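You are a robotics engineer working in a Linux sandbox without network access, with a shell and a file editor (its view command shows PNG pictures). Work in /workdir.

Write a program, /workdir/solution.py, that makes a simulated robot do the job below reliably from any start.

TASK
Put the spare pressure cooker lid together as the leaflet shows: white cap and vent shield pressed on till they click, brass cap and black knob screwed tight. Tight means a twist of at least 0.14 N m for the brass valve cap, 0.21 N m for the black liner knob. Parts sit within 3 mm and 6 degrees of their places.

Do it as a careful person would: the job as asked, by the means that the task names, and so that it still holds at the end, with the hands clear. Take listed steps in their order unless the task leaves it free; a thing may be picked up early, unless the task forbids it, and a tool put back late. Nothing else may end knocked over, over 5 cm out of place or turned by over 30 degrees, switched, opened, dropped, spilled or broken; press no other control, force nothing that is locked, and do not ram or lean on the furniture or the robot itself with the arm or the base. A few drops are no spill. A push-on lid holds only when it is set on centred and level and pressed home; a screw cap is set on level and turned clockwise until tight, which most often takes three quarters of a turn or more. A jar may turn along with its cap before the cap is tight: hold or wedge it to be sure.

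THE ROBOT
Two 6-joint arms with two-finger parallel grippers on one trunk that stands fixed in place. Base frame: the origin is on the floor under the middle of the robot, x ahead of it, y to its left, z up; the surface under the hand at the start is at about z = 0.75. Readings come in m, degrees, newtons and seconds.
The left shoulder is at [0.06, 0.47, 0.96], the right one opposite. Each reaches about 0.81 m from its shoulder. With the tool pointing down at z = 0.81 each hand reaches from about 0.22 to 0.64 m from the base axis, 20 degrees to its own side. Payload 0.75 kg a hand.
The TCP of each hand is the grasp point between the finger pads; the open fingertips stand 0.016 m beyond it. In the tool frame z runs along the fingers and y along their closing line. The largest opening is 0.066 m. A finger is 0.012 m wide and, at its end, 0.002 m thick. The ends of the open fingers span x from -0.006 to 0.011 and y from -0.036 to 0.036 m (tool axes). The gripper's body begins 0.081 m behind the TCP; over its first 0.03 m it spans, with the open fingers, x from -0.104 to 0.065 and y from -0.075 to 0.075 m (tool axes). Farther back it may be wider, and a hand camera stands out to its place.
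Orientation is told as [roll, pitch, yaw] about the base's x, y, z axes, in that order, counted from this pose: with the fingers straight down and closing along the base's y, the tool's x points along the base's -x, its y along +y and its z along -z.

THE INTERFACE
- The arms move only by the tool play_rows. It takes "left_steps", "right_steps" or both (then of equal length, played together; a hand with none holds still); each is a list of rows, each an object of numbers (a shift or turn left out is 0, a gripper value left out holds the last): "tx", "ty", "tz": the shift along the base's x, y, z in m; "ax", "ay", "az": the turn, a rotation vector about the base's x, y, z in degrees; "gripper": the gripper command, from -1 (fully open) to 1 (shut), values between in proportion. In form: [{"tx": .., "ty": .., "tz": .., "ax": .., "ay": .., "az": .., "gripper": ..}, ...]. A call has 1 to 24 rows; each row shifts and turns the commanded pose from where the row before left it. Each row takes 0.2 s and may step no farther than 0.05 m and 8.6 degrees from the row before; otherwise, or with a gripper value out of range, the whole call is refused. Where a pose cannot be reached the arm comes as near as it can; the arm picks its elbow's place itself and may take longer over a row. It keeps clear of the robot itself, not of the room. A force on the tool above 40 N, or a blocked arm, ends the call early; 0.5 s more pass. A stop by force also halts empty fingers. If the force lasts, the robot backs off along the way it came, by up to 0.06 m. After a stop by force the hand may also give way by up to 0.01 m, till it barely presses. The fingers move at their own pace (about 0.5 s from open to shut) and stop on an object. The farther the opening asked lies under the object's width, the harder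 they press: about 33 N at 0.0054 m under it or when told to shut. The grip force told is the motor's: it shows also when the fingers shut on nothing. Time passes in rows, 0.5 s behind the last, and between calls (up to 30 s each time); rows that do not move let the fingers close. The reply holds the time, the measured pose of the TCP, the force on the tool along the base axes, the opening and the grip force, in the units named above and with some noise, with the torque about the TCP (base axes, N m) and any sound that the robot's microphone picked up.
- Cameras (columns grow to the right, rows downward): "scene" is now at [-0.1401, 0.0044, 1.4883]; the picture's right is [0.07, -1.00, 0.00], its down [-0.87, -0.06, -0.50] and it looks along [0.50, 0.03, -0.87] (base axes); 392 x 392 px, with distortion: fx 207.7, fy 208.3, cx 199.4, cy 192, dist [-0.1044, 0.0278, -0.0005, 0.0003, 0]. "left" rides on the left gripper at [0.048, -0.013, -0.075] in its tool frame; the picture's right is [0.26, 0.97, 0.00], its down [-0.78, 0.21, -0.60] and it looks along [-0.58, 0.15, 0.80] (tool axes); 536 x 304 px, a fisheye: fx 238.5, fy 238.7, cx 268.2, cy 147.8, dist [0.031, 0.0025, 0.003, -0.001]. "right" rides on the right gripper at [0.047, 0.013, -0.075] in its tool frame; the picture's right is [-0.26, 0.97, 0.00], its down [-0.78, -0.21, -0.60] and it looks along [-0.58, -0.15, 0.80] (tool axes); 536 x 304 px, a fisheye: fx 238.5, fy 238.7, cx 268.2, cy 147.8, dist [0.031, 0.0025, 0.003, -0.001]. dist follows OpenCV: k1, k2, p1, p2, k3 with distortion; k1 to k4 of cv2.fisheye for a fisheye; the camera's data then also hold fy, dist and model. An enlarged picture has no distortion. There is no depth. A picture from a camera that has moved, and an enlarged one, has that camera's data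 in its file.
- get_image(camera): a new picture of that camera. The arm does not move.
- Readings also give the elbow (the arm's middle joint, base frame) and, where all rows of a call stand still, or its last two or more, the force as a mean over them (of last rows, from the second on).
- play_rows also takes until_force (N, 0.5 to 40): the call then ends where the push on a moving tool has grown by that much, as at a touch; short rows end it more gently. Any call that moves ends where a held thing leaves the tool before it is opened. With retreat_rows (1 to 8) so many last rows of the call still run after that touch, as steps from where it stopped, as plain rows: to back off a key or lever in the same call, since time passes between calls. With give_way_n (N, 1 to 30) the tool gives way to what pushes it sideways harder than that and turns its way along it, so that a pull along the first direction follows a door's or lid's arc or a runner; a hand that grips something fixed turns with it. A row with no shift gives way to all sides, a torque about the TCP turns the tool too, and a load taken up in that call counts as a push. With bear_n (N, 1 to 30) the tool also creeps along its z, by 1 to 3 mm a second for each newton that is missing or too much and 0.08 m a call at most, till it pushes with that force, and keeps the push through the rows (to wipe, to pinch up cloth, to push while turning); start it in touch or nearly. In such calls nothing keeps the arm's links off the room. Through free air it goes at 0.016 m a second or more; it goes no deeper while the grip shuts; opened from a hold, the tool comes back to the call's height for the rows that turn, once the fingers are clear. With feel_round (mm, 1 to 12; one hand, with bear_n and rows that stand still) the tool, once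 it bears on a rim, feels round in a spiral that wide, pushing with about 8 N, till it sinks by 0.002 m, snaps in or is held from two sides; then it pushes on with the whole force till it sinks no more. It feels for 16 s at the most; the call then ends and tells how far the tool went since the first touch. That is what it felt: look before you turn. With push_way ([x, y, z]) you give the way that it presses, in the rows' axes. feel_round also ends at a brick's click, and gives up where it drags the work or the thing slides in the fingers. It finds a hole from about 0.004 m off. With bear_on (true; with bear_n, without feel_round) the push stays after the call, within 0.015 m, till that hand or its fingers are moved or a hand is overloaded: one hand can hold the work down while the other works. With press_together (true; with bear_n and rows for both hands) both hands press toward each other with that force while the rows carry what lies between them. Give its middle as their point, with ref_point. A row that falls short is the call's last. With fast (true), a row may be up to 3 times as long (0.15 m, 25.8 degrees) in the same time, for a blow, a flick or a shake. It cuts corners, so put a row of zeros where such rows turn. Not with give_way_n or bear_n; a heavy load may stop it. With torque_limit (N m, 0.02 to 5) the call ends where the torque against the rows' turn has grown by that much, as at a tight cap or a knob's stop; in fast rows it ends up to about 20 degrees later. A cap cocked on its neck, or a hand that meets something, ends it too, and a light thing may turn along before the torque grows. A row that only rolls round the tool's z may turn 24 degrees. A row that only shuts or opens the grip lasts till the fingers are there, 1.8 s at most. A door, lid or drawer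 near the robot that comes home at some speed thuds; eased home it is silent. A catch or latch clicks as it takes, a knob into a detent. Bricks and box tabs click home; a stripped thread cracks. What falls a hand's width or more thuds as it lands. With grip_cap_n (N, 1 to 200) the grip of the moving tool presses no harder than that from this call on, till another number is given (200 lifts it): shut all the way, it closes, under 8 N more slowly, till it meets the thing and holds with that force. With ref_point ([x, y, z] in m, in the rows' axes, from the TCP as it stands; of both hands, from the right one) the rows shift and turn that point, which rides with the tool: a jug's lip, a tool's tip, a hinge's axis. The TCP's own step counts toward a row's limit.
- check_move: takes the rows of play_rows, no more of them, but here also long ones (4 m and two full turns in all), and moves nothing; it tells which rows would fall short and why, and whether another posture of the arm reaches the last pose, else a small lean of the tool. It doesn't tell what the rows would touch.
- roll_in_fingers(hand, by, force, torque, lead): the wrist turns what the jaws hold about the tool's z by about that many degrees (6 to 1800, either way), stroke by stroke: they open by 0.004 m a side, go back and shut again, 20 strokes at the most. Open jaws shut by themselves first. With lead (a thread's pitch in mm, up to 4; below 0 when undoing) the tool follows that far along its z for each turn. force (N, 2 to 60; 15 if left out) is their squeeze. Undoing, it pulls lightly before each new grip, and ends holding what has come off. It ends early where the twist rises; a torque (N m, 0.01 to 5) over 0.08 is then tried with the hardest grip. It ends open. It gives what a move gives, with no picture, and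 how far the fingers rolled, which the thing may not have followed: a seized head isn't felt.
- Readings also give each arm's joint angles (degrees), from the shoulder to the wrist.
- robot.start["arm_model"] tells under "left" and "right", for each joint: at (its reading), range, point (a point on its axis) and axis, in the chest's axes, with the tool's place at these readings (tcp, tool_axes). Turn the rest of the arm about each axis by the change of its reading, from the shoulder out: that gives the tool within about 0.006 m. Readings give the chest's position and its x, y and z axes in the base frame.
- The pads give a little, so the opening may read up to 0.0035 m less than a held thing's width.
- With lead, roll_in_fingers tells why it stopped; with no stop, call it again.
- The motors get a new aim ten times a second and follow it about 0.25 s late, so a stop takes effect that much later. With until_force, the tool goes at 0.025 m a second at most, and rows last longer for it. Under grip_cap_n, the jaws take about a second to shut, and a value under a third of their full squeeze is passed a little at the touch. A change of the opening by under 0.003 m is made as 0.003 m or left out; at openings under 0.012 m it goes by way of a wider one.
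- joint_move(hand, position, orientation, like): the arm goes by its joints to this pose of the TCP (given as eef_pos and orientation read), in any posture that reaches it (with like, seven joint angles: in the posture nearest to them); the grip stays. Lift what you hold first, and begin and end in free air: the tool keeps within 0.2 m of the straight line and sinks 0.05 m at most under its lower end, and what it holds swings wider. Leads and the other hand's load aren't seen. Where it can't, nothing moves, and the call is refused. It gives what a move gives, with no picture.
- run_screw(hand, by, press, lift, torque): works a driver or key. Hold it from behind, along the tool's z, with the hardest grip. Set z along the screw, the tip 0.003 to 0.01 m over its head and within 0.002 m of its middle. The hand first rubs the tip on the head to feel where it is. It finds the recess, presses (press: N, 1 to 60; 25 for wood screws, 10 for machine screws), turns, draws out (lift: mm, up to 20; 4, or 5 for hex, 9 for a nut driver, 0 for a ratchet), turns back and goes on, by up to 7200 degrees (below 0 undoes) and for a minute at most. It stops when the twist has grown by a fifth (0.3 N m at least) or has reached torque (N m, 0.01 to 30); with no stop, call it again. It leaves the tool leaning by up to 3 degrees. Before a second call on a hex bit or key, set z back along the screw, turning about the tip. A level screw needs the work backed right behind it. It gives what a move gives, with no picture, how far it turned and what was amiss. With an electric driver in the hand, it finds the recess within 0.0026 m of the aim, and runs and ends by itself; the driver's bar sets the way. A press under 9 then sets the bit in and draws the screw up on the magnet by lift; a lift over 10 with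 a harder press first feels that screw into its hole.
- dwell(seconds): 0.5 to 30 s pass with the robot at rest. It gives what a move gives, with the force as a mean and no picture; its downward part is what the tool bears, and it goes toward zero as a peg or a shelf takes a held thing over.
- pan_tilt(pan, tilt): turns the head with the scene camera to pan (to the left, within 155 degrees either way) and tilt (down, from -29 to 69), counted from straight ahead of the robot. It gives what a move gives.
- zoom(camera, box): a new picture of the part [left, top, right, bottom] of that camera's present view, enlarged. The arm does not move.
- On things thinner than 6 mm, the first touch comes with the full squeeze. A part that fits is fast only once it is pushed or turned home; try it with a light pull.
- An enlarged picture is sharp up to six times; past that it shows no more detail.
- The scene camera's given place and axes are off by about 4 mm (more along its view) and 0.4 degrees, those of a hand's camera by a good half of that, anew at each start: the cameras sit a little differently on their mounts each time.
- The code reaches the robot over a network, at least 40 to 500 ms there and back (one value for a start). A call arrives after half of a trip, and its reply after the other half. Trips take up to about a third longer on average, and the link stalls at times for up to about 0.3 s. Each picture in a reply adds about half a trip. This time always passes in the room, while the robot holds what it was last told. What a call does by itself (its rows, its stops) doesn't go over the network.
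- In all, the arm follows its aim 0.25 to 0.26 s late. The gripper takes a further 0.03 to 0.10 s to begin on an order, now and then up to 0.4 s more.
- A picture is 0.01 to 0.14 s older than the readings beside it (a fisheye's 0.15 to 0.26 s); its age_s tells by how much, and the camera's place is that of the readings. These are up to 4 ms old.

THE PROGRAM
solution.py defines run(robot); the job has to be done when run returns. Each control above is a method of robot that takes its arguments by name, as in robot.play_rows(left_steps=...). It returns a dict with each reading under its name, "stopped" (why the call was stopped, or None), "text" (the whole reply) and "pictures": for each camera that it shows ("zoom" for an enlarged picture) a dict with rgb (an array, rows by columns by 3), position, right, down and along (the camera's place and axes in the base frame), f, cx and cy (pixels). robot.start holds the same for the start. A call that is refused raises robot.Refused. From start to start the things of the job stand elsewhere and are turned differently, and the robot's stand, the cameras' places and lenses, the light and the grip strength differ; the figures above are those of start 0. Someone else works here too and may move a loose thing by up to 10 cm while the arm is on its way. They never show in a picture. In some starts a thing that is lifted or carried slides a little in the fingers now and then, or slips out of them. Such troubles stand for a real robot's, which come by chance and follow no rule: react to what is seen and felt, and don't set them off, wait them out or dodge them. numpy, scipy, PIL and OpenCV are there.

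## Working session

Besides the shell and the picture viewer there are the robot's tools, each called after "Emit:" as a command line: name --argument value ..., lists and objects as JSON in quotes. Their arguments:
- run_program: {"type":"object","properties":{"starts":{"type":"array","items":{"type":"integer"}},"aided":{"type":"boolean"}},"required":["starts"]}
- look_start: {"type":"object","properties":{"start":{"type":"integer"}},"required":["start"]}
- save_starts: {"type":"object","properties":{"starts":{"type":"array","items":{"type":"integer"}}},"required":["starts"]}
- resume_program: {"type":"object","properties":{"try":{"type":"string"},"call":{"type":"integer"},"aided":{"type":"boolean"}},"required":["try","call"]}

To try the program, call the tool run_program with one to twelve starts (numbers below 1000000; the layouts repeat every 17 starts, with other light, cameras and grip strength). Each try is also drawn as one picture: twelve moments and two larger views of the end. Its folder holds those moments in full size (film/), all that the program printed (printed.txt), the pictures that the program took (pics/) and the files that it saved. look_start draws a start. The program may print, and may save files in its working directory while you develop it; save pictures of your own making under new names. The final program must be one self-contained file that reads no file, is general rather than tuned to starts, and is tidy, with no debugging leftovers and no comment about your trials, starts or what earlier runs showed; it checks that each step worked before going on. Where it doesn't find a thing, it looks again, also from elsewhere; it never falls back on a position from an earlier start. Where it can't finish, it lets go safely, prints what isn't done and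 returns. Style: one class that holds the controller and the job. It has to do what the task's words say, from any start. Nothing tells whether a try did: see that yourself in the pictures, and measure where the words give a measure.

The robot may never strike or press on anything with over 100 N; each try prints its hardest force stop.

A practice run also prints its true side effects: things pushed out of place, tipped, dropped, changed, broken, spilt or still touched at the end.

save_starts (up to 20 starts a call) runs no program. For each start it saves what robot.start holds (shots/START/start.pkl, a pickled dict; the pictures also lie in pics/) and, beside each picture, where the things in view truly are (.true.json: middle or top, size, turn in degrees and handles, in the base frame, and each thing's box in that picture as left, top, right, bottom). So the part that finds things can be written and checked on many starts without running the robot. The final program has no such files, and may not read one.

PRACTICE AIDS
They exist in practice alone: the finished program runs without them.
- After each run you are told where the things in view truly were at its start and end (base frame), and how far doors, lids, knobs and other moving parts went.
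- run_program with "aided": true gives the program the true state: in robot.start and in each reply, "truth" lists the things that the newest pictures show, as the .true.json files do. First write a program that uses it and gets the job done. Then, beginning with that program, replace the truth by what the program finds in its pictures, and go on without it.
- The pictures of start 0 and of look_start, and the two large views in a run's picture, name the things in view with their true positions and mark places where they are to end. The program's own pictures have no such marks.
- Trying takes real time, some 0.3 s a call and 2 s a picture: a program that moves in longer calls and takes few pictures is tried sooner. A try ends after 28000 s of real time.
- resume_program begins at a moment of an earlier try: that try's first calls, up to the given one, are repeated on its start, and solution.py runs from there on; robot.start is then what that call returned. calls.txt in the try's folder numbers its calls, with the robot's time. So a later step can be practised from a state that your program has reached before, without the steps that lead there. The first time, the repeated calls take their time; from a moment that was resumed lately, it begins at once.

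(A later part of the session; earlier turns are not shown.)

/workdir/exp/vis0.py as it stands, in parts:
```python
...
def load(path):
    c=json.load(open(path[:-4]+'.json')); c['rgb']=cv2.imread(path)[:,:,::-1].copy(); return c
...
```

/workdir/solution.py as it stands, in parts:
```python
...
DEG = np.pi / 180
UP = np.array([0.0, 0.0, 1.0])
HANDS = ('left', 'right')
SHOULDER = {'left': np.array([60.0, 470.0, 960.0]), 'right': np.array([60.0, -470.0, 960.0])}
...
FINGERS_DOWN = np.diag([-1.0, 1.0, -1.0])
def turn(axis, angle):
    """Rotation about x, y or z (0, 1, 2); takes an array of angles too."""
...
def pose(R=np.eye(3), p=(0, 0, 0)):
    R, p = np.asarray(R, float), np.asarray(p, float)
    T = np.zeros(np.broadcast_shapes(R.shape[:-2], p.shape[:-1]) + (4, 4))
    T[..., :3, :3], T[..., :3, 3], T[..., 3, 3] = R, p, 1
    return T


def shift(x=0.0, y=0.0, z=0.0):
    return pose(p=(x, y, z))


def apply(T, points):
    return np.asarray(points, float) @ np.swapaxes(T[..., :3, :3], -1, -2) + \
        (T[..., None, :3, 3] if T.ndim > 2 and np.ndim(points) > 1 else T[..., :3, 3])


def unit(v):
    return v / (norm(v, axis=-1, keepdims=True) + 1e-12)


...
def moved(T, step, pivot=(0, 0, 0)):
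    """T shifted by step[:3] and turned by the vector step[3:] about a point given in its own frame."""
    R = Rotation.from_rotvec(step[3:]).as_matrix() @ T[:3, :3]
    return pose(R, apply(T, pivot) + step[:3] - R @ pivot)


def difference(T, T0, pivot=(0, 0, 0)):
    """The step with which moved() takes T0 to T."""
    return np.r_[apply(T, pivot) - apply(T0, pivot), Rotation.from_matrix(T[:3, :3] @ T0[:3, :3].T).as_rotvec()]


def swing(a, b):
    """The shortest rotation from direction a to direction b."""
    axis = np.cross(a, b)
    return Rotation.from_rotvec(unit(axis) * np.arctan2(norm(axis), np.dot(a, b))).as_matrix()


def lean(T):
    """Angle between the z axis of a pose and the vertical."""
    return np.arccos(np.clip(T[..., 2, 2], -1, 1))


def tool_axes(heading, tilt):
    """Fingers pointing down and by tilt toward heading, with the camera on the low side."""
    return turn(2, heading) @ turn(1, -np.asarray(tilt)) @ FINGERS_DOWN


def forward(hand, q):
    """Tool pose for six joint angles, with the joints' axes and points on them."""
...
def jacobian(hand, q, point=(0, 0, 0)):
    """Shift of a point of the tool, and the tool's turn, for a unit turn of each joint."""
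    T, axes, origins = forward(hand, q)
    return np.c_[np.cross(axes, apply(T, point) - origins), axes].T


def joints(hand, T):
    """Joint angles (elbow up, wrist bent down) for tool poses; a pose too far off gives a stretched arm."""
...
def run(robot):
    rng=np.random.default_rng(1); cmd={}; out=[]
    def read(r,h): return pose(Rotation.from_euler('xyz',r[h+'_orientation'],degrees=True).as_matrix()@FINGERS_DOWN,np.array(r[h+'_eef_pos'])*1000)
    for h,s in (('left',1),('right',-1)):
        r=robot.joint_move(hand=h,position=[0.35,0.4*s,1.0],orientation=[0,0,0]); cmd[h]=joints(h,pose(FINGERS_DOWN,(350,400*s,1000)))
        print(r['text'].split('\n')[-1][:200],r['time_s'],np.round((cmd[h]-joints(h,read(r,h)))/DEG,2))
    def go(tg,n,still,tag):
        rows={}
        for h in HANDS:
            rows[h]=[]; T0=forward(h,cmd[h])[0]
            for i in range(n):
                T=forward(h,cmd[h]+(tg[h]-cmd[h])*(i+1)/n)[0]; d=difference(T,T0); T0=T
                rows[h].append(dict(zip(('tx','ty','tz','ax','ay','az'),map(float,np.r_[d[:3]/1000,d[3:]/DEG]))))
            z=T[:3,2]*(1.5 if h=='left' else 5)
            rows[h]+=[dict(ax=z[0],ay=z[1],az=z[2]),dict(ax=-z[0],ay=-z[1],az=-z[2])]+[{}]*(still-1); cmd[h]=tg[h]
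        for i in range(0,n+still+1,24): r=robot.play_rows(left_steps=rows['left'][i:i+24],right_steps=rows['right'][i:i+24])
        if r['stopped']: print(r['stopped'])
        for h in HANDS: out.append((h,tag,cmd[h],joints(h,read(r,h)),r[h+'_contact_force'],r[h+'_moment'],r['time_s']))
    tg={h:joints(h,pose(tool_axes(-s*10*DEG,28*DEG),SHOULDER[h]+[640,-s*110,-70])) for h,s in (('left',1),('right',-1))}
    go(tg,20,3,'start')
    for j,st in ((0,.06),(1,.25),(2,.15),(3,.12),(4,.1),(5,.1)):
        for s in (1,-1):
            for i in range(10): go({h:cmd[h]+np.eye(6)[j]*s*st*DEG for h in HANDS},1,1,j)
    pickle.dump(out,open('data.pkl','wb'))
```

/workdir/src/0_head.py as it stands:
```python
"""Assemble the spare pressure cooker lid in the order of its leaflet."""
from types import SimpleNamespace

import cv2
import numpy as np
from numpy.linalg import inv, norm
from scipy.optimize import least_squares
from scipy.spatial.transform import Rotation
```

View /workdir/tmp/a.png

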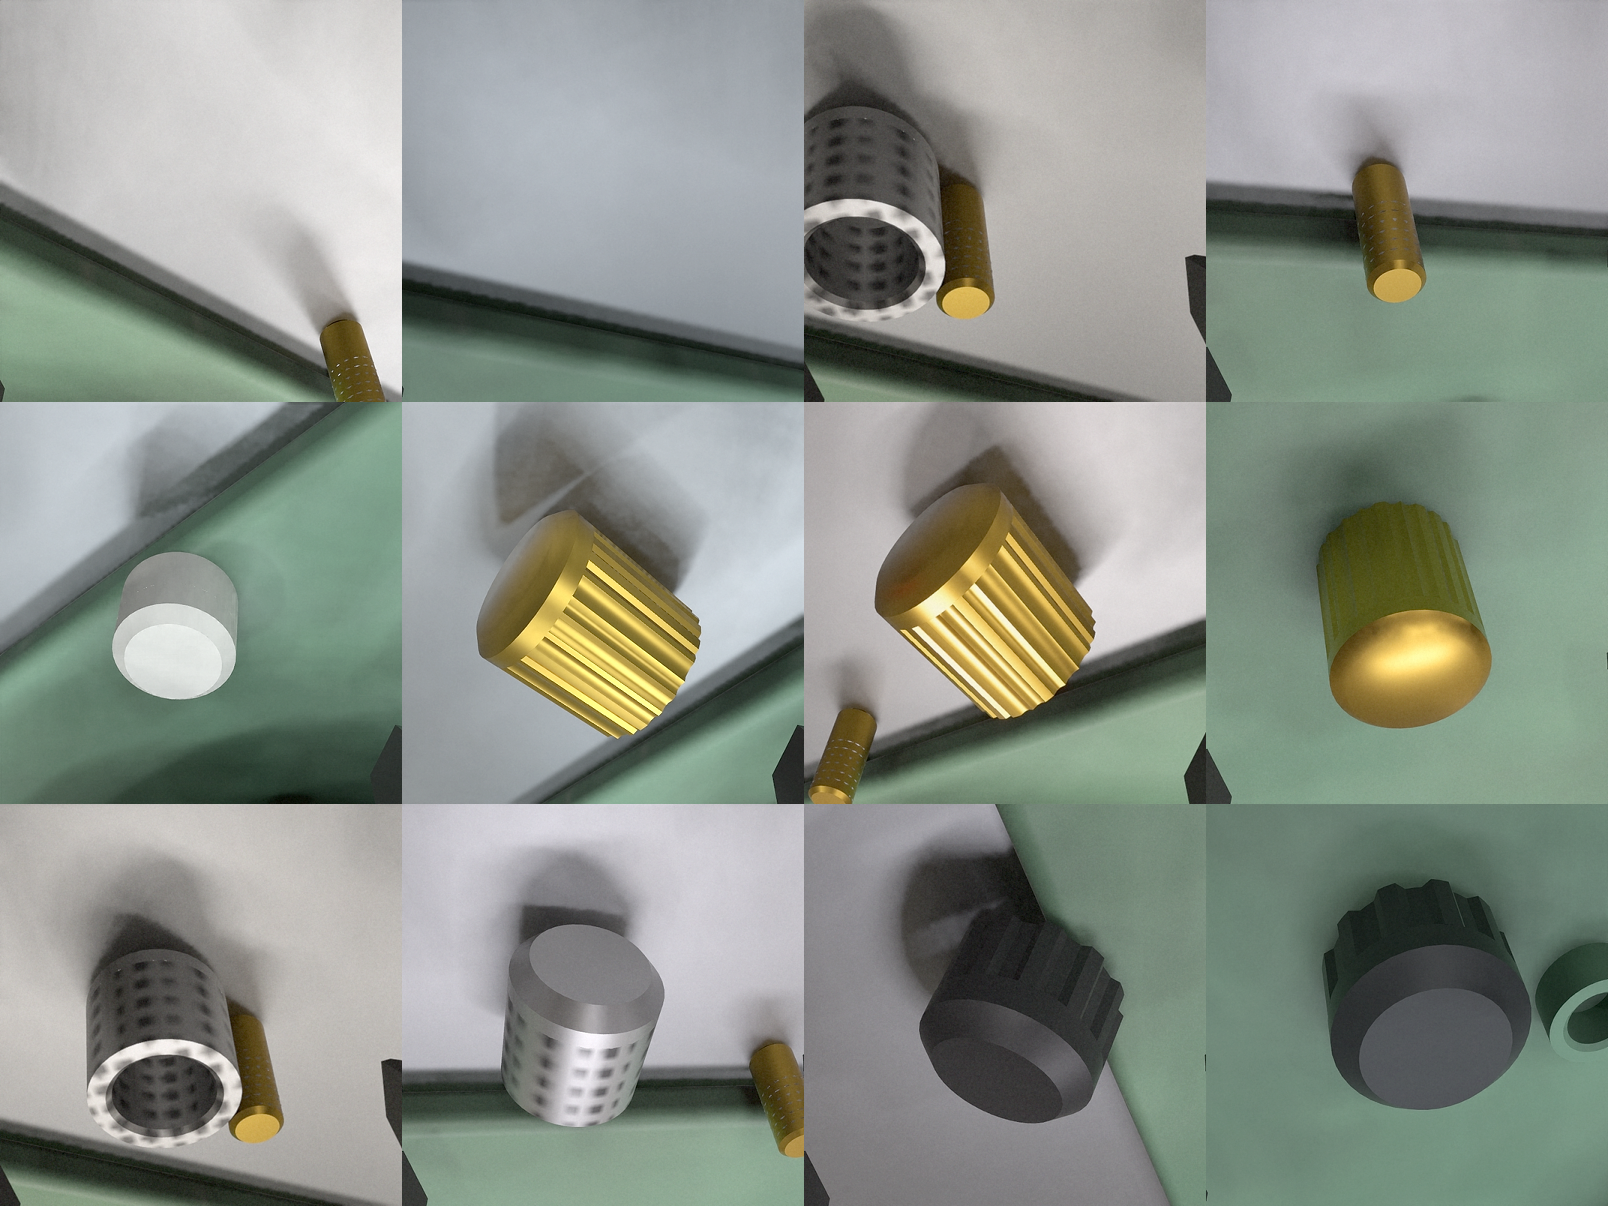

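```bash
cd /workdir; cat > src/b_vis.py <<'E'


# Things are modelled as solids of revolution and found by laying their outlines on the edges in a picture.

RIM, WALL, BOTH = 1, 2, 3   # what shows at a corner of a profile: its circle, the wall that follows it, or both
CELL = 0.2


def body(profile, at=(0, 0, 0)):
    """A solid of revolution; the profile runs anticlockwise as rows of radius, height and what shows."""
    profile = np.array(profile, float)
    low = profile[:, 1].min()
    corners = (profile[:, :2] - (0, low)) / CELL + 1
    filled = np.zeros(corners.max(0).astype(int)[::-1] + 3, np.uint8)
    cv2.fillPoly(filled, [np.round(corners * 16).astype(np.int32)], 1, shift=4)
    filled[:, 0] = filled[:, 1]
    return SimpleNamespace(profile=profile, at=np.array(at, float), low=low,
                           filled=cv2.erode(filled, np.ones((3, 3), np.uint8)) > 0)


def set_at(shape, at):
    return [SimpleNamespace(**{**vars(b), 'at': b.at + at}) for b in shape]


def outline(shape, eye, spacing):
    """Points and tangents of the edges of a list of bodies that are seen from an eye."""
    points, tangents = [], []
    for b in shape:
        e = eye - b.at
        for k, (r, z, shows) in enumerate(b.profile):
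            if int(shows) & RIM:
                a = np.linspace(0, 2 * np.pi, int(np.clip(2 * np.pi * r / spacing, 12, 110)), endpoint=False)
                points.append(b.at + np.c_[r * np.cos(a), r * np.sin(a), np.full_like(a, z)])
                tangents.append(np.c_[-np.sin(a), np.cos(a), 0 * a])
            if int(shows) & WALL:
                dr, dz = b.profile[k + 1, :2] - (r, z)
                graze = (dz * r - dr * (z - e[2])) / (dz * np.hypot(e[0], e[1]) + 1e-12)
                count = max(int(np.hypot(dr, dz) / spacing), 1)
                for side in (1, -1) if abs(graze) < 1 else ():
                    a = np.arctan2(e[1], e[0]) + side * np.arccos(graze)
                    out = np.array([np.cos(a), np.sin(a), 0])
                    along = dr * out + dz * UP
                    points.append(b.at + r * out + z * UP + (np.arange(count)[:, None] + 0.5) / count * along)
                    tangents.append(np.tile(unit(along), (count, 1)))
    points, tangents = np.vstack(points), np.vstack(tangents)
    seen = ~covered(shape, points, eye)
    return points[seen], tangents[seen]


def covered(shape, points, eye):
    """Which points have one of the bodies between them and the eye."""
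    ray = points[:, None] + unit(eye - points)[:, None] * (0.8 * np.arange(1, 41) ** 1.2)[:, None]
    hit = np.zeros(len(points), bool)
    for b in shape:
        rows, columns = b.filled.shape
        r = np.hypot(ray[..., 0] - b.at[0], ray[..., 1] - b.at[1]) / CELL + 1.5
        z = (ray[..., 2] - b.at[2] - b.low) / CELL + 1.5
        hit |= b.filled[np.clip(z.astype(int), 0, rows - 1), np.minimum(r.astype(int), columns - 1)].any(1)
    return hit


def camera_pose(picture):
    U, _, V = np.linalg.svd(np.array([picture['right'], picture['down'], picture['along']], float))
    return pose((U @ V).T, 1000 * np.asarray(picture['position']))


def make_view(rgb, f, centre, T):
    """An undistorted picture with its camera and its colour gradients."""
    smooth = cv2.GaussianBlur(np.sqrt(rgb.astype(np.float32) + 8) * 22, (0, 0), 0.8)
    return SimpleNamespace(rgb=rgb, f=f, centre=np.asarray(centre, float), T=T, smooth=smooth, maps=None,
                           gx=cv2.Sobel(smooth, -1, 1, 0, scale=1 / 8), gy=cv2.Sobel(smooth, -1, 0, 1, scale=1 / 8),
                           hidden=np.zeros(rgb.shape[:2], np.uint8))


def shrunk(view, factor):
    if factor > 0.9:
        return view
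    size = int(round(len(view.rgb) * factor))
    factor = size / len(view.rgb)
    small = make_view(cv2.resize(view.rgb, (size, size), interpolation=cv2.INTER_AREA), view.f * factor,
                      (view.centre + 0.5) * factor - 0.5, view.T)
    small.hidden = cv2.resize(view.hidden, (size, size), interpolation=cv2.INTER_NEAREST)
    return small


def project(view, points):
    local = apply(inv(view.T), points)
    return view.centre + view.f * local[..., :2] / np.maximum(local[..., 2:], 1)


def sight(view, pixels):
    """Directions in which pixels look."""
    xy = (np.asarray(pixels, float) - view.centre) / view.f
    return unit(np.concatenate([xy, np.ones_like(xy[..., :1])], -1) @ view.T[:3, :3].T)


def on_level(view, pixels, z):
    way = sight(view, pixels)
    return view.T[:3, 3] + way * (z - view.T[2, 3]) / np.minimum(way[..., 2:], -1e-3)


def scale(view, point):
    """Pixels to the millimetre at a point."""
    return view.f / max(apply(inv(view.T), point)[2], 1)


def in_picture(view, pixels, margin=3):
    return ((pixels > margin) & (pixels < len(view.rgb) - 1 - margin)).all(-1)


def shown(view, pixels):
    ok = in_picture(view, pixels)
    ok[ok] = view.hidden[pixels[ok, 1].astype(int), pixels[ok, 0].astype(int)] == 0
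    return ok


def sample(image, pixels):
    pixels = pixels.astype(np.float32)
    return cv2.remap(image, pixels[..., 0], pixels[..., 1], cv2.INTER_CUBIC, borderMode=cv2.BORDER_REPLICATE)


def hide(view, points, margin=2):
    """Mark the convex hull of points as not to be looked at."""
    hull = cv2.convexHull(np.clip(project(view, points), -9000, 9000).round().astype(np.int32))
    cv2.fillConvexPoly(view.hidden, hull, 1)
    cv2.polylines(view.hidden, [hull], True, 1, 2 * margin + 1)
    view.maps = None


def traced(view, shape, T, spacing):
    """The outline of a shape (bodies, or fixed points and tangents) at a pose: points, pixels and normals."""
    if isinstance(shape, list):
        shape = outline(shape, apply(inv(T), view.T[:3, 3]), spacing)
    points = apply(T, shape[0])
    pixels = project(view, points)
    along = unit(project(view, points + 0.05 * shape[1] @ T[:3, :3].T) - pixels)
    return points, pixels, np.c_[-along[:, 1], along[:, 0]]


def strength(across, along):
    edge = np.maximum(across - 1.4 * along, 0)
    return edge / (edge + 5)


def nearest_edges(view, pixels, normals, window):
    """Offset along its normal from each pixel to the most fitting edge within a window, and its strength."""
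    offsets = np.arange(-window - 0.5, window + 0.6, 0.5)
    line = pixels[:, None] + normals[:, None] * offsets[:, None]
    gx, gy = sample(view.gx, line), sample(view.gy, line)
    nx, ny = normals[:, 0, None, None], normals[:, 1, None, None]
    across = norm(gx * nx + gy * ny, axis=2)
    peak = (across[:, 1:-1] >= across[:, :-2]) & (across[:, 1:-1] > across[:, 2:])
    good = peak * strength(across, norm(gx * ny - gy * nx, axis=2))[:, 1:-1]
    k, i = (good * np.exp(-(offsets[1:-1] / window) ** 2)).argmax(1), np.arange(len(pixels))
    before, at, after = across[i, k], across[i, k + 1], across[i, k + 2]
    between = 0.25 * (before - after) / np.minimum(before - 2 * at + after, -1e-6)
    return offsets[k + 1] + np.clip(between, -0.5, 0.5), good[i, k]


def align(views, shape, T, spread, pivot=(0, 0, 0), prior=None, windows=(6, 4, 2.5, 2)):
    """Fit the pose of a shape to edges; spread tells how far the six parts of its step from prior may go."""
    prior = T if prior is None else prior
    stiffness = np.diag(np.asarray(spread, float) ** -2.0)
    result = SimpleNamespace(T=T, score=0.0, seen=0.0, information=np.zeros((6, 6)))
    for window in windows:
        found, total = [], 0
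        for view in views:
            centre = apply(T, pivot)
            points, pixels, normals = traced(view, shape, T, 4 / scale(view, centre))
            ok = shown(view, pixels)
            total += len(ok)
            if ok.sum() > 5:
                points, pixels, normals = points[ok], pixels[ok], normals[ok]
                G = np.stack([((project(view, points + 0.01 * e) - pixels) * normals).sum(1) * 100
                              for e in np.eye(3)], 1)
                found.append((np.c_[G, np.cross(points - centre, G)], *nearest_edges(view, pixels, normals, window)))
        if not found:
            return result
        J, offset, good = (np.concatenate(part) for part in zip(*found))
        off_prior, step = difference(T, prior, pivot), np.zeros(6)
        for _ in range(6):
            weight = 0.5 * good / (1 + ((offset - J @ step) / (0.3 * window)) ** 2) ** 2
            information = J.T @ (J * weight[:, None])
            step = np.linalg.solve(information + stiffness, J.T @ (weight * offset) - stiffness @ off_prior)
        T = moved(T, step, pivot)
    support = good * np.exp(-((offset - J @ step) / 1.2) ** 2)
    return SimpleNamespace(T=T, score=support.mean(), seen=len(good) / total, information=information)


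def edge_maps(view):
    """For eight directions, how much more edge there is at a pixel than round it."""
    if view.maps is None:
        view.maps = []
        for c, s in zip(np.cos(np.arange(8) * np.pi / 8), np.sin(np.arange(8) * np.pi / 8)):
            edge = strength(norm(view.gx * c + view.gy * s, axis=2), 0.85 * norm(view.gx * s - view.gy * c, axis=2))
            edge = edge.astype(np.float32) * (view.hidden == 0)
            view.maps.append(cv2.GaussianBlur(edge, (0, 0), 1.2) - 0.7 * cv2.GaussianBlur(edge, (0, 0), 5))
    return view.maps


def slide(view, shape, T, pivot, radius):
    """Slide an outline over the picture by up to radius pixels: its best fit and where the pivot then shows."""
    centre = apply(T, pivot)
    _, pixels, normals = traced(view, shape, T, 2.5 / scale(view, centre))
    directions = np.round(np.arctan2(normals[:, 1], normals[:, 0]) / (np.pi / 8)).astype(int) % 8
    maps, size = edge_maps(view), 2 * radius + 1
    votes = np.zeros((size, size), np.float32)
    for (u, v), k in zip(np.round(pixels).astype(int) - radius, directions):
        patch = maps[k][max(v, 0):max(v + size, 0), max(u, 0):max(u + size, 0)]
        votes[max(-v, 0):max(-v, 0) + patch.shape[0], max(-u, 0):max(-u, 0) + patch.shape[1]] += patch
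    v, u = np.unravel_index(votes.argmax(), votes.shape)
    return votes.max() / len(pixels), project(view, centre) + (u - radius, v - radius)


def slid_level(view, shape, T, pivot, radius):
    """The score and the pose of slide() for a thing that keeps its height."""
    score, pixel = slide(view, shape, T, pivot, radius)
    centre = apply(T, pivot)
    return score, pose(p=on_level(view, pixel, centre[2]) - centre) @ T


def slid_round(view, shape, T, pivot, radius):
    """The score and the pose of slide() for a camera that may be turned."""
    score, pixel = slide(view, shape, T, pivot, radius)
    eye = view.T[:3, 3]
    return score, pose(swing(unit(apply(T, pivot) - eye), sight(view, pixel)), eye) @ pose(p=-eye) @ T
E
cat > src/c_world.py <<'E'


# The gripper, in its tool frame; a finger's y is counted outward from its pad.

FULL_OPENING = 65.9
PAD = np.array([2.8, 0.0, 12.0])
FINGER_TIP = np.array([[7.8, 0, 16], [7.8, 1.6, 16], [-2.2, 0, 16], [-2.2, 1.6, 16]])
FINGER_ROOT = np.array([[17.2, 4.3, -32], [17.2, 23.3, -32], [-18.3, 4.3, -32], [-18.3, 23.3, -32]])
FINGER_CARRIER = np.array([[x, y, z] for x in (-20, 27) for y in (-2, 30) for z in (-45, -60)], float)
GRIPPER_BODY = np.array([[x, y, -81] for x in np.linspace(-104, 65, 13) for y in np.linspace(-75, 75, 11)])


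def both_fingers(points, opening):
    return [(points + (0, opening / 2, 0)) * (1, side, 1) for side in (1, -1)]


def finger_edges(opening):
    """Points and tangents along the edges that outline the fingertips for the hand's camera."""
    share = np.linspace(0.12, 0.88, 14)[:, None]
    lines = [(FINGER_TIP[0], FINGER_TIP[2] - FINGER_TIP[0])]
    lines += [(FINGER_TIP[k], 0.3 * (FINGER_ROOT[k] - FINGER_TIP[k])) for k in (1, 2)]
    points = np.vstack([start + share * way for start, way in lines])
    tangents = np.vstack([unit(way) + 0 * share for _, way in lines])
    return np.vstack(both_fingers(points, opening)), np.vstack(both_fingers(tangents, 0))


def finger_cloud(opening):
    tip = np.vstack([FINGER_TIP, (FINGER_TIP[:2] + FINGER_TIP[2:]) / 2])
    root = np.vstack([FINGER_ROOT, (FINGER_ROOT[:2] + FINGER_ROOT[2:]) / 2])
    points = np.vstack([tip + share * (root - tip) for share in (0, 0.1, 0.2, 0.35, 0.5, 0.75, 1)] + [FINGER_CARRIER])
    return np.vstack(both_fingers(points, opening))


# The things of the job. The lid's frame lies in the middle of its floor, a part's in the middle of its underside.

TABLE, BOARD_TOP, LID_FLOOR = 750.0, 762.0, 796.0
BOARD_SIZE = np.array([340.0, 840.0])
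BOARD_SOCKETS = np.array([[-123.0, 165.0], [-123.0, -165.0]])
STUD, VALVE_SEAT, FLOAT_SEAT, VENT_PIPE = np.array([[0, 0, 0], [-52, 0, 0], [30, -46, 0], [32, 44, 0]], float)
LID = [
    body([(0, 0, 0), (12, 0, WALL), (12, 10, RIM), (3.95, 10, WALL), (3.95, 36.3, 0), (3.15, 37.1, RIM), (0, 37.1, 0)]),
    body([(5.25, 0, 0), (9, 0, WALL), (9, 14, RIM), (6.25, 14, RIM), (5.25, 13, 0)], VALVE_SEAT),
    body([(4.1, 0, 0), (9, 0, WALL), (9, 14, RIM), (5.1, 14, RIM), (4.1, 13, 0)], FLOAT_SEAT),
    body([(1.75, 0, 0), (8.5, 0, WALL), (8.5, 14, 0), (7.05, 16, RIM), (1.75, 16, RIM)], VENT_PIPE),
    body([(89.3, 0, 0), (92.25, 0, 0), (92.25, 8.5, RIM), (89.3, 8.5, RIM)]),
    body([(107.4, -5, 0), (112, -5, 0), (112, 13, RIM), (107.4, 13, RIM)])]
E
cat > src/d_arm.py <<'E'


JOINT_STIFFNESS = np.array([43.0, 265.0, 227.0, 10.4, 37.0, 10.4])   # N m per radian
SAFE_HEIGHT = 870.0
PARKED = {'left': np.array([20, -12, 95, 0, 85, 0]) * DEG, 'right': np.array([-20, -12, 95, 0, 85, 0]) * DEG}


def gravity_levers(hand, q):
    """For each joint, the lever in metres with which the weight of the hand turns it onward."""
    return -jacobian(hand, q, (0, 0, -110))[2] / 1000


def droop_and_play(hand, q):
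    """How far each joint comes to rest beyond its aim under gravity, and short of it by friction."""
    droop = (np.array([0, 0.12, 0.25, 0, 0, 0]) + np.array([0, 2.15, 0.6, 2, 1.2, 0]) * gravity_levers(hand, q)) * DEG
    return droop, np.array([0.11, 0.08, 0.25, 0, 0, 0]) * DEG + np.array([0, 0.6, 0, 0, 0, 0]) * np.abs(droop)


def freedom(q):
    """How far, at the least, postures are from a joint's limit, the stretched arm and the straight wrist."""
    low, high = np.array([-150, -60, 33, -140, 20, -160]) * DEG, np.array([150, 65, 140, 140, 118, 160]) * DEG
    return np.minimum(q - low, high - q).min(-1)


def box_round(picture, points, least, most):
    """The square box of a distorted picture that holds points given in its camera's frame."""
    slope = norm(points[:, :2], axis=1, keepdims=True) / np.maximum(points[:, 2:], 1)
    if picture.get('model') == 'fisheye':
        radius = np.arctan(slope) * (1 + picture['dist'][0] * np.arctan(slope) ** 2)
    else:
        radius = slope * (1 + picture['dist'][0] * slope ** 2 + picture['dist'][1] * slope ** 4)
    pixels = np.array([picture['cx'], picture['cy']]) + picture['f'] * radius * unit(points[:, :2])
    limit = np.array(picture['rgb'].shape[1::-1])
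    low, high = np.clip(pixels.min(0), 0, limit), np.clip(pixels.max(0), 0, limit)
    size = int(np.clip((high - low).max(), least, min(most, limit.min())))
    corner = np.clip((low + high - size) / 2, 0, limit - size).astype(int)
    return [int(corner[0]), int(corner[1]), int(corner[0]) + size, int(corner[1]) + size]


def ball(centre, radius):
    return centre + radius * unit(np.array([(x, y, z) for x in (-1, 0, 1) for y in (-1, 0, 1) for z in (-1, 0, 1)]))


class LidAssembler:
    """Drives the two soft arms by what their cameras see and puts the lid together."""

    def __init__(self, robot):
        self.robot = robot
        self.readings = dict(robot.start)
        self.lenses = dict(robot.start['pictures'])
        self.sounds = ''
        self.arms = {}
        for hand in HANDS:
            given = inv(self.read_pose(hand)) @ camera_pose(self.lenses[hand])
            self.arms[hand] = SimpleNamespace(
                aim=None, way=np.ones(6), bias=np.zeros((2, 6)), errors=np.zeros(9), given_mount=given, mount=given)
        self.scene_fix = np.eye(4)
        self.lid = None
        self.fitted = []

    # Readings

    def call(self, control, **arguments):
        reply = getattr(self.robot, control)(**arguments)
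        self.readings.update(reply)
        self.sounds += ' '.join(line for line in reply['text'].lower().splitlines() if 'sound' in line)
        return reply

    def read_pose(self, hand):
        R = Rotation.from_euler('xyz', self.readings[hand + '_orientation'], degrees=True).as_matrix()
        return pose(R @ FINGERS_DOWN, 1000 * np.array(self.readings[hand + '_eef_pos']))

    def read_joints(self, hand):
        return joints(hand, self.read_pose(hand))

    def opening(self, hand):
        return 1000 * self.readings[hand + '_width']

    def reading_error(self, hand, q, errors=None):
        """What the joints truly stand beyond their readings: a fixed part and one that grows with their load."""
        errors = self.arms[hand].errors if errors is None else errors
        return errors[:6] + np.r_[0, errors[6:8], errors[8], errors[8], 0] * gravity_levers(hand, q)

    def true_pose(self, hand, q=None, errors=None):
        q = self.read_joints(hand) if q is None else q
        return forward(hand, q + self.reading_error(hand, q, errors))[0]

    def joints_for(self, hand, T):
        q = joints(hand, T)
        return q - self.reading_error(hand, q - self.reading_error(hand, q))

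    # Motion

    def anchor(self, hand):
        """Set the commanded pose anew, so that it is known exactly; the hand is in free air."""
        arm, q = self.arms[hand], self.read_joints(hand)
        arm.aim = q - droop_and_play(hand, q)[0]
        T = forward(hand, arm.aim)[0]
        angles = Rotation.from_matrix(T[:3, :3] @ FINGERS_DOWN).as_euler('xyz', degrees=True)
        self.call('joint_move', hand=hand, position=list(T[:3, 3] / 1000), orientation=list(angles))
        arm.bias[:] = 0

    def play(self, hand, aims, shake=True):
        """Send the joints through a list of aims. A last small roll to and fro frees the wrist from friction."""
        arm, steps = self.arms[hand], []
        T = forward(hand, arm.aim)[0]
        for aim in aims + ([aims[-1] + np.eye(6)[5] * 2 * DEG, aims[-1]] if shake else []) + [aims[-1]]:
            before, T = T, forward(hand, aim)[0]
            step = difference(T, before)
            count = int(max(norm(step[:3]) / 45, norm(step[3:]) / (8 * DEG))) + 1
            steps += [np.r_[step[:3] / 1000, step[3:] / DEG] / count] * count
        rows = [dict(zip(('tx', 'ty', 'tz', 'ax', 'ay', 'az'), map(float, step))) for step in steps]
        for first in range(0, len(rows), 24):
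            stopped = self.call('play_rows', **{hand + '_steps': rows[first:first + 24]})['stopped']
            if stopped:
                arm.aim = self.read_joints(hand)
                raise RuntimeError(f'the {hand} arm was stopped: {stopped}')
        arm.aim = aims[-1]

    def aim_for(self, hand, q, force=(0, 0, 0), point=PAD):
        """The aim that brings the joints to q from the side they come from, pushing with a force in newtons."""
        arm = self.arms[hand]
        droop, play = droop_and_play(hand, q)
        push = jacobian(hand, q, point)[:3].T @ force / 1000 / JOINT_STIFFNESS
        return q - droop + arm.way * play + np.where(arm.way > 0, *arm.bias) + push

    def follow(self, hand, path, shake=True):
        """Go through a list of joint readings."""
        arm, before, aims = self.arms[hand], self.read_joints(hand), []
        for q in path:
            arm.way = np.where(np.abs(q - before) > 0.1 * DEG, np.sign(q - before), arm.way)
            aims.append(self.aim_for(hand, q))
            before = q
        self.play(hand, aims, shake)

    def line(self, hand, T, pace=8.0):
        """Go straight to a true pose, by pace millimetres a row."""
        start = self.true_pose(hand)
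        step = difference(T, start, PAD)
        count = int(max(norm(step[:3]) / pace, norm(step[3:]) / (4 * DEG))) + 1
        self.follow(hand, [self.joints_for(hand, moved(start, step * (k + 1) / count, PAD)) for k in range(count)])

    def travel(self, hand, goal, load=np.zeros((0, 3))):
        """Go to joint readings by a way on which the gripper and the points of its load stay high."""
        cloud = np.vstack([finger_cloud(FULL_OPENING), GRIPPER_BODY, load])

        def lifted(q):
            T = self.true_pose(hand, q)
            rise = SAFE_HEIGHT - apply(T, cloud)[:, 2].min()
            return [self.joints_for(hand, shift(z=z) @ T) for z in np.linspace(0, rise, int(rise / 20) + 2)] \
                if rise > 0 else [q]

        up, down = lifted(self.read_joints(hand)), lifted(goal)[::-1]
        count = int((np.abs(down[0] - up[-1]) / (np.array([3.5, 4, 5, 7, 7, 8]) * DEG)).max()) + 1
        across = [lifted(up[-1] + (down[0] - up[-1]) * k / count)[-1] for k in range(1, count + 1)]
        self.follow(hand, up[1:] + across + [down[0]] * 2 + down[1:])

    def nudge(self, hand, T, point=PAD, force=(0, 0, 0), learn=True):
        """One closed-loop step toward a true pose. Joints with play turn back only where it is worth it."""
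        arm, q = self.arms[hand], self.read_joints(hand)
        weights = np.r_[1, 1, 0.6, np.full(3, 0.5 / DEG)]
        error = difference(T, self.true_pose(hand), point) * weights
        J = jacobian(hand, q + self.reading_error(hand, q), point) * weights[:, None]
        free = np.ones(6, bool)
        for _ in range(3):
            step = np.linalg.solve((J * free).T @ (J * free) + np.eye(6) * (0.1 / DEG) ** 2, (J * free).T @ error)
            free &= step * arm.way > -np.array([0.1, 0.2, 0.2, np.inf, np.inf, np.inf]) * DEG * (step * arm.way < 0) \
                if False else ~((step * arm.way < 0) & (np.abs(step) < np.array([0.1, 0.2, 0.2, 0, 0, 0]) * DEG))
        step *= free
        arm.way = np.where(step != 0, np.sign(step), arm.way)
        self.play(hand, [self.aim_for(hand, q + step, force, point)])
        if learn:
            miss = 0.5 * (q + step - self.read_joints(hand))
            sides = np.array([arm.way > 0, arm.way < 0]) | (np.arange(6) > 2)
            arm.bias = np.clip(arm.bias + sides * miss, -0.5 * DEG, 0.5 * DEG)
        return difference(T, self.true_pose(hand), point)

    def settle(self, hand, T, point=PAD, within=0.6):
        error = difference(T, self.true_pose(hand), point)
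        for _ in range(8):
            if norm(error[:3] * (1, 1, 0.6)) < within and norm(error[3:]) < 1.5 * DEG:
                break
            error = self.nudge(hand, T, point)
        return error

    def fingers(self, hand, opening):
        self.call('play_rows', **{hand + '_steps': [{'gripper': float(np.clip(1 - 2 * opening / FULL_OPENING, -1, 1))}]})
        return self.opening(hand)

    def park(self, hand):
        if np.abs(self.read_joints(hand) - PARKED[hand]).max() > 5 * DEG:
            self.travel(hand, PARKED[hand])

    # Pictures

    def hand_view(self, hand, points, least=90, most=300):
        """An enlarged picture of points from a hand's camera, with the fingers masked."""
        arm = self.arms[hand]
        box = box_round(self.lenses[hand], apply(inv(self.true_pose(hand) @ arm.mount), points), least, most)
        picture = self.call('zoom', camera=hand, box=box)['pictures']['zoom']
        q = joints(hand, camera_pose(picture) @ inv(arm.given_mount))
        view = make_view(picture['rgb'], picture['f'], (picture['cx'], picture['cy']), self.true_pose(hand, q) @ arm.mount)
        view.q, view.tool = q, self.true_pose(hand, q)
        for piece in (np.vstack([FINGER_TIP, FINGER_ROOT]), np.vstack([FINGER_ROOT, FINGER_CARRIER])):
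            for finger in both_fingers(piece, self.opening(hand)):
                hide(view, apply(view.tool, finger), 3)
        return view

    def scene_view(self, points, least=66, most=392):
        T = self.scene_fix @ camera_pose(self.lenses['scene'])
        box = box_round(self.lenses['scene'], apply(inv(T), points), least, most)
        picture = self.call('zoom', camera='scene', box=box)['pictures']['zoom']
        return make_view(picture['rgb'], picture['f'], (picture['cx'], picture['cy']), self.scene_fix @ camera_pose(picture))

    # Calibration

    def calibrate_mount(self, hand):
        """Find where the hand's camera truly sits from where it sees the open fingertips."""
        arm, edges = self.arms[hand], finger_edges(self.opening(hand))
        view = self.hand_view(hand, apply(self.true_pose(hand), np.vstack([edges[0] + d for d in ball(0, 9)])))
        view.T, view.hidden = arm.mount, 0 * view.hidden
        look = unit(PAD - arm.mount[:3, 3])
        starts = [slid_round(view, edges, pose(p=look * depth), PAD, 45) for depth in np.arange(-12, 13, 1.5)]
        starts = [pose(p=apply(T, PAD) - PAD) for _, T in sorted(starts, key=lambda start: -start[0])[:3]]
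        fit = max((align([view], edges, T, [6, 6, 6] + [0.1 * DEG] * 3, PAD) for T in starts), key=lambda f: f.score)
        if fit.score > 0.55:
            arm.mount = inv(fit.T) @ arm.mount
        return fit.score > 0.55

    def sighting_postures(self, hand, count):
        """Postures from which the hand sees the lid and which together tell most about the arm's errors."""
        random, mount, found = np.random.default_rng(0), self.arms[hand].mount, []
        bearing = np.arctan2(*(self.lid[:2, 3] - SHOULDER[hand][:2])[::-1])
        for _ in range(4000):
            R = tool_axes(bearing + random.uniform(-2, 2), random.uniform(-30, 15) * DEG) @ turn(0, random.uniform(-0.4, 0.4))
            look = R @ mount[:3, :3] @ unit(np.array([0, -0.15, 1]))
            T = pose(R, self.lid[:3, 3] - look * random.uniform(190, 280) - R @ mount[:3, 3])
            q = joints(hand, T)
            if freedom(q) > 4 * DEG and apply(T, PAD)[2] > SAFE_HEIGHT + 10 and look[2] < -0.65:
                J = jacobian(hand, q, apply(inv(T), self.lid[:3, 3])) / np.r_[np.ones(3), np.full(3, 0.5 * DEG)][:, None]
                found.append((q, np.c_[J, np.eye(6)[:, [0, 1, 5]]], look[2]))
        chosen = [min(found, key=lambda f: f[2] + 0.2 * abs(f[0][5]))]
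        while len(chosen) < count:
            known = sum(f[1].T @ f[1] for f in chosen) + np.eye(9) * 1e-3
            chosen.append(max(found, key=lambda f: np.linalg.slogdet(known + f[1].T @ f[1])[1]))
        route = [chosen.pop(0)[0]]
        while chosen:
            route.append(chosen.pop(int(np.argmin([norm(f[0] - route[-1]) for f in chosen])))[0])
        return route

    def lid_shape(self):
        return LID + [b for part in self.fitted for b in set_at(part.shape, part.place)]

    def sight_lid(self, view, doubt):
        """The lid's pose as one picture shows it, given the angle by which the camera may be off."""
        shape, eye = self.lid_shape(), view.T[:3, 3]
        small, look = shrunk(view, 1.1 / scale(view, self.lid[:3, 3])), self.lid[:3, 3] - eye
        spread, grid = [30] * 3 + [5 * DEG] * 3, np.linspace(-1, 1, 2 * int(doubt / (2.5 * DEG)) + 1)
        grid = grid if len(grid) > 1 else [0]
        starts = [slid_round(small, shape, moved(self.lid, np.r_[look * far, unit(look) * roll] * doubt), (0, 0, 0),
                             int(2 * doubt * small.f) + 4) for roll in grid for far in grid]
        fits = []
        for _, T in sorted(starts, key=lambda start: -start[0])[:4]:
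            T = align([small], shape, T, spread, windows=(5, 3, 2)).T
            for start in (T, align([view], shape[:4] + shape[6:], T, spread, windows=(5, 3, 2)).T):
                fits.append(align([view], shape, start, spread, windows=(4, 3, 2, 2)))
        return max(fits, key=lambda fit: fit.score)

    def solve_calibration(self, sightings):
        """The joints' reading errors and the lid's place that explain all sightings of the lid."""
        usual = np.r_[np.zeros(6), 0.6, 0.8, 1.0] * DEG
        spread = np.r_[0.7, 0.7, 0.7, 2.5, 2.5, 3.5, 0.5, 0.8, 1.5] * DEG

        def lid_at(x):
            return pose(turn(2, x[20]), (x[18], x[19], LID_FLOOR))

        def misfit(x):
            errors = dict(zip(HANDS, (x[:9], x[9:18])))
            rows = [(errors[hand] - usual) / spread for hand in HANDS] + [(x[18:20] - self.lid[:2, 3]) / 6]
            for hand, q, seen in sightings:
                off = difference(self.true_pose(hand, q, errors[hand]) @ seen, lid_at(x))
                rows.append(off / np.r_[np.full(3, 0.8), np.full(3, 0.4 * DEG)])
            return np.concatenate(rows)

        start = np.r_[self.arms['left'].errors, self.arms['right'].errors, self.lid[:2, 3], np.arctan2(self.lid[1, 0], self.lid[0, 0])]
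        best = least_squares(misfit, start, loss='soft_l1', f_scale=2, x_scale=np.r_[spread, spread, 5, 5, DEG], max_nfev=15)
        self.arms['left'].errors, self.arms['right'].errors = best.x[:9], best.x[9:18]
        return lid_at(best.x), best.fun[20:].reshape(-1, 6)

    def calibrate(self):
        sightings, first_guess = [], self.lid
        for hand in HANDS:
            good = 0
            for q in self.sighting_postures(hand, 7):
                self.travel(hand, self.joints_for(hand, forward(hand, q)[0]))
                view = self.hand_view(hand, apply(self.lid, ball(0, 150) * (1, 1, 0.2)))
                fit = self.sight_lid(view, (7.5 if good == 0 else 3 if good < 3 else 2) * DEG)
                if fit.score > 0.3:
                    good += 1
                    sightings.append((hand, view.q, inv(view.tool) @ fit.T))
                    self.lid = first_guess
                    self.lid, self.misfit = self.solve_calibration(sightings)
            self.park(hand)
            if good < 4:
                raise RuntimeError(f'the {hand} hand could not make out the lid')
        self.sightings = sightings
E
python3 - <<'E'
s=open('/workdir/src/d_arm.py').read()
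a=s.index("            free &= step * arm.way > -np.array"); b=s.index("        step *= free")
s=s[:a]+"            free &= (step * arm.way > 0) | (np.abs(step) >= np.array([0.1, 0.2, 0.2, 0, 0, 0]) * DEG)\n"+s[b:]
open('/workdir/src/d_arm.py','w').write(s)
E
cat > dev/hook.py <<'E'


# ---- development hooks
import pickle, time, traceback
np.set_printoptions(precision=2, suppress=True, linewidth=200)
_LOG = []; _S = SimpleNamespace(job=None, n=0, truth={}, f=None, data=[], t0=time.time())
def log(*a):
    if _S.f is None: _S.f = open('log.txt', 'w')
    print(f'[{_S.n} {_S.job.readings["time_s"]:.0f}s]' if _S.job else '', *a, file=_S.f, flush=True)
def slim(v): return SimpleNamespace(**{k: x for k, x in vars(v).items() if k not in ('gx', 'gy', 'smooth', 'maps')})
def fat(v):
    w = make_view(v.rgb, v.f, v.centre, v.T); vars(w).update(vars(v)); return w
def dump(name, obj): pickle.dump(obj, open(name + '.pkl', 'wb'))
def overlay(view, items, z=1):
    im = cv2.resize(view.rgb[:, :, ::-1], None, fx=z, fy=z, interpolation=cv2.INTER_CUBIC).copy()
    for c in cv2.findContours(view.hidden.copy(), cv2.RETR_LIST, cv2.CHAIN_APPROX_SIMPLE)[0]: cv2.polylines(im, [(c * z).astype(np.int32)], True, (255, 160, 0), 1)
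    for (shape, T), col in zip(items, [(255, 0, 255), (0, 255, 255), (255, 255, 0), (0, 0, 255)] * 9):
        uv = traced(view, shape, T, 5 / z / scale(view, T[:3, 3]))[1]
        for u in uv[in_picture(view, uv)]: cv2.circle(im, tuple(np.round(((u + .5) * z - .5) * 8).astype(int)), 7, col, -1, cv2.LINE_AA, 3)
    return im
def snap(tag, view, items, text=''):
    im = overlay(view, items); cv2.putText(im, f'{_S.n} {tag} {text}', (3, 14), 0, .5, (0, 0, 0), 3); cv2.putText(im, f'{_S.n} {tag} {text}', (3, 14), 0, .5, (0, 255, 255), 1)
    cv2.imwrite(f'v{_S.n:04d}_{tag}.jpg', im)
def desc(T): return f'{np.round(T[:3, 3], 1)} lean {lean(T) / DEG:.1f} az {np.arctan2(T[1, 2], T[0, 2]) / DEG:.0f} yaw {np.arctan2(T[1, 0], T[0, 0]) / DEG:.1f}'
def wrap_method(name, after=None, before=None):
    old = getattr(LidAssembler, name, None)
    if old is None: return
    def new(self, *a, **k):
        _S.job = self
        if before: before(self, *a, **k)
        r = old(self, *a, **k)
        if after: after(self, r, *a, **k)
        return r
    setattr(LidAssembler, name, new)
def _call(self, r, control, **k):
    _S.n += 1
    for t in r.get('truth') or []: _S.truth[t['name']] = dict(t, n=_S.n)
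    if r.get('stopped'): log('STOPPED', control, r['stopped'])
    known = ('time_s', 'left_', 'right_', 'chest', 'head pan', 'truth')
    extra = [l for l in r['text'].splitlines() if l.strip() and not l.startswith(known)]
    if extra and control not in ('zoom', 'get_image'): log('TEXT', control, ' | '.join(extra)[:400])
wrap_method('call', _call)
wrap_method('sight_lid', lambda s, r, view, doubt: (log('lid', round(r.score, 2), desc(r.T)), snap('lid', view, [(s.lid_shape(), r.T)], f'{r.score:.2f}')))
wrap_method('calibrate_mount', lambda s, r, h: log('mount', h, r, difference(s.arms[h].mount, s.arms[h].given_mount) / np.r_[1, 1, 1, DEG, DEG, DEG]))
wrap_method('calibrate', lambda s, r: (log('calib', desc(s.lid), *[s.arms[h].errors / DEG for h in HANDS], 'rms', np.sqrt((s.misfit ** 2).mean(0)), 'max', np.abs(s.misfit).max()), dump('sightings', s.sightings)))
def truth_pose(name):
    t = _S.truth[name]; return np.array(t['centre']) * 1000, t
E
cat > exp/e9.py <<'E'
def run(robot):
    j=LidAssembler(robot); _S.job=j
    for t in robot.start['truth']: _S.truth[t['name']]=t
    for h in HANDS: j.anchor(h); j.park(h)
    j.call('pan_tilt',pan=0,tilt=48); j.lenses['scene']=j.call('get_image',camera='scene')['pictures']['scene']
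    V=[j.scene_view(np.array([[x,y,760.] for x in (200,780) for y in (-720,720)]))]
    for x in (330,600):
        for y in (-510,-255,0,255,510): V.append(j.scene_view(np.array([[x,y,760.]]),84))
    dump('scene',([slim(v) for v in V],dict(_S.truth)))
    j.lid=pose(p=np.r_[truth_pose('spare cooker lid')[0][:2]+[4,-3],LID_FLOOR])
    for h,s in zip(HANDS,(1,-1)):
        j.travel(h,joints(h,pose(tool_axes(-s*60*DEG,0),(260,s*150,900)))); j.calibrate_mount(h)
        for w in (30,12):
            j.fingers(h,w); v=j.hand_view(h,apply(j.true_pose(h),ball(PAD,35))); snap('fing',v,[(finger_edges(j.opening(h)),v.tool)])
        j.fingers(h,66); j.park(h)
    j.calibrate(); log('time',time.time()-_S.t0)
    out=[]; last=None
    names=['red float','white float cap','safety valve plunger','brass valve cap','vent shield','black liner knob','aluminum liner plate','blue sealing ring']
    for h,s in zip(HANDS,(1,-1)):
        j.call('get_image',camera='scene')
        for n in sorted(names,key=lambda n:-s*truth_pose(n)[0][1]):
            c=truth_pose(n)[0]; big=n in names[6:]
            if c[1]*s<0 or (c[1]==0 and s<0): continue
            b=np.arctan2(*(c-SHOULDER[h])[1::-1])
            for dh,tilt,back in ((0,0,90 if big else 60),(55*s,28,70 if big else 35)):
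                for tl in (tilt,tilt+12,tilt+24):
                    R=tool_axes(b+dh*DEG,tl*DEG); T=pose(R,c-R@(PAD+[0,0,back])+[0,0,8])
                    if freedom(joints(h,T))>0: break
                else: continue
                if apply(T,GRIPPER_BODY)[:,2].min()<840: continue
                j.travel(h,j.joints_for(h,T)); e0=difference(T,j.true_pose(h),PAD); n0=_S.n; e=j.settle(h,T); log(n,e0[:3],e[:3],_S.n-n0)
                v=j.hand_view(h,ball(c,120 if big else 28)); out.append((n,h,slim(v),dict(_S.truth[n])))
        j.park(h)
    dump('parts',out); log('time',time.time()-_S.t0)
E
cat > build.sh <<'E'
#!/bin/bash
# usage: build.sh [extra files]; no arguments gives the final program
cd /workdir; cat src/0_head.py src/[a-y]_*.py "$@" > solution.py; python3 -m py_compile solution.py
E
chmod +x build.sh; ./build.sh dev/hook.py exp/e9.py; python3 - <<'E'
import sys; sys.path.insert(0,'/workdir')
from solution import *
print(forward('left',PARKED['left'])[0])
E
```

```text
[[  -0.92   -0.34    0.2   374.95]
 [  -0.33    0.94    0.07  584.63]
 [  -0.21    0.     -0.98 1107.05]
 [   0.      0.      0.      1.  ]]
```

Emit:
run_program --starts '[2]' --aided true

```text
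start 2: the program ran to its end; ended at 331 s after 179 calls; force stops 0; side effects: none; picture: runs/013_start2/film.png
truly, at the start (base frame, m): red float middle [0.341, 0.161, 0.762], turned 95.0 degrees; safety valve plunger middle [0.423, -0.325, 0.775], turned 126.0 degrees; blue sealing ring middle [0.661, 0.367, 0.772], turned 90.0 degrees; aluminum liner plate middle [0.585, -0.216, 0.771], turned -82.0 degrees; white float cap middle [0.356, 0.26, 0.757], turned -56.0 degrees; brass valve cap middle [0.36, -0.128, 0.763], turned 89.0 degrees; vent shield middle [0.379, -0.364, 0.762], turned 127.0 degrees; black liner knob middle [0.444, -0.44, 0.76], turned 176.0 degrees; spare cooker lid middle [0.538, 0.03, 0.797], turned -90.0 degrees; green prep board middle [0.563, 0.03, 0.762], turned -90.0 degrees
truly, at the end (base frame, m): red float middle [0.341, 0.161, 0.762], turned 95.0 degrees; safety valve plunger middle [0.423, -0.325, 0.775], turned 126.0 degrees; blue sealing ring middle [0.661, 0.367, 0.772], turned 90.0 degrees; aluminum liner plate middle [0.585, -0.216, 0.771], turned -82.0 degrees; white float cap middle [0.286, 0.305, 0.757], turned -48.0 degrees; brass valve cap middle [0.36, -0.128, 0.763], turned 89.0 degrees; vent shield middle [0.379, -0.364, 0.762], turned 127.0 degrees; black liner knob middle [0.444, -0.44, 0.76], turned 176.0 degrees; tray divider middle [0.373, 0.791, 0.788], turned -90.0 degrees; tray divider middle [0.338, 0.791, 0.788], turned -90.0 degrees
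```

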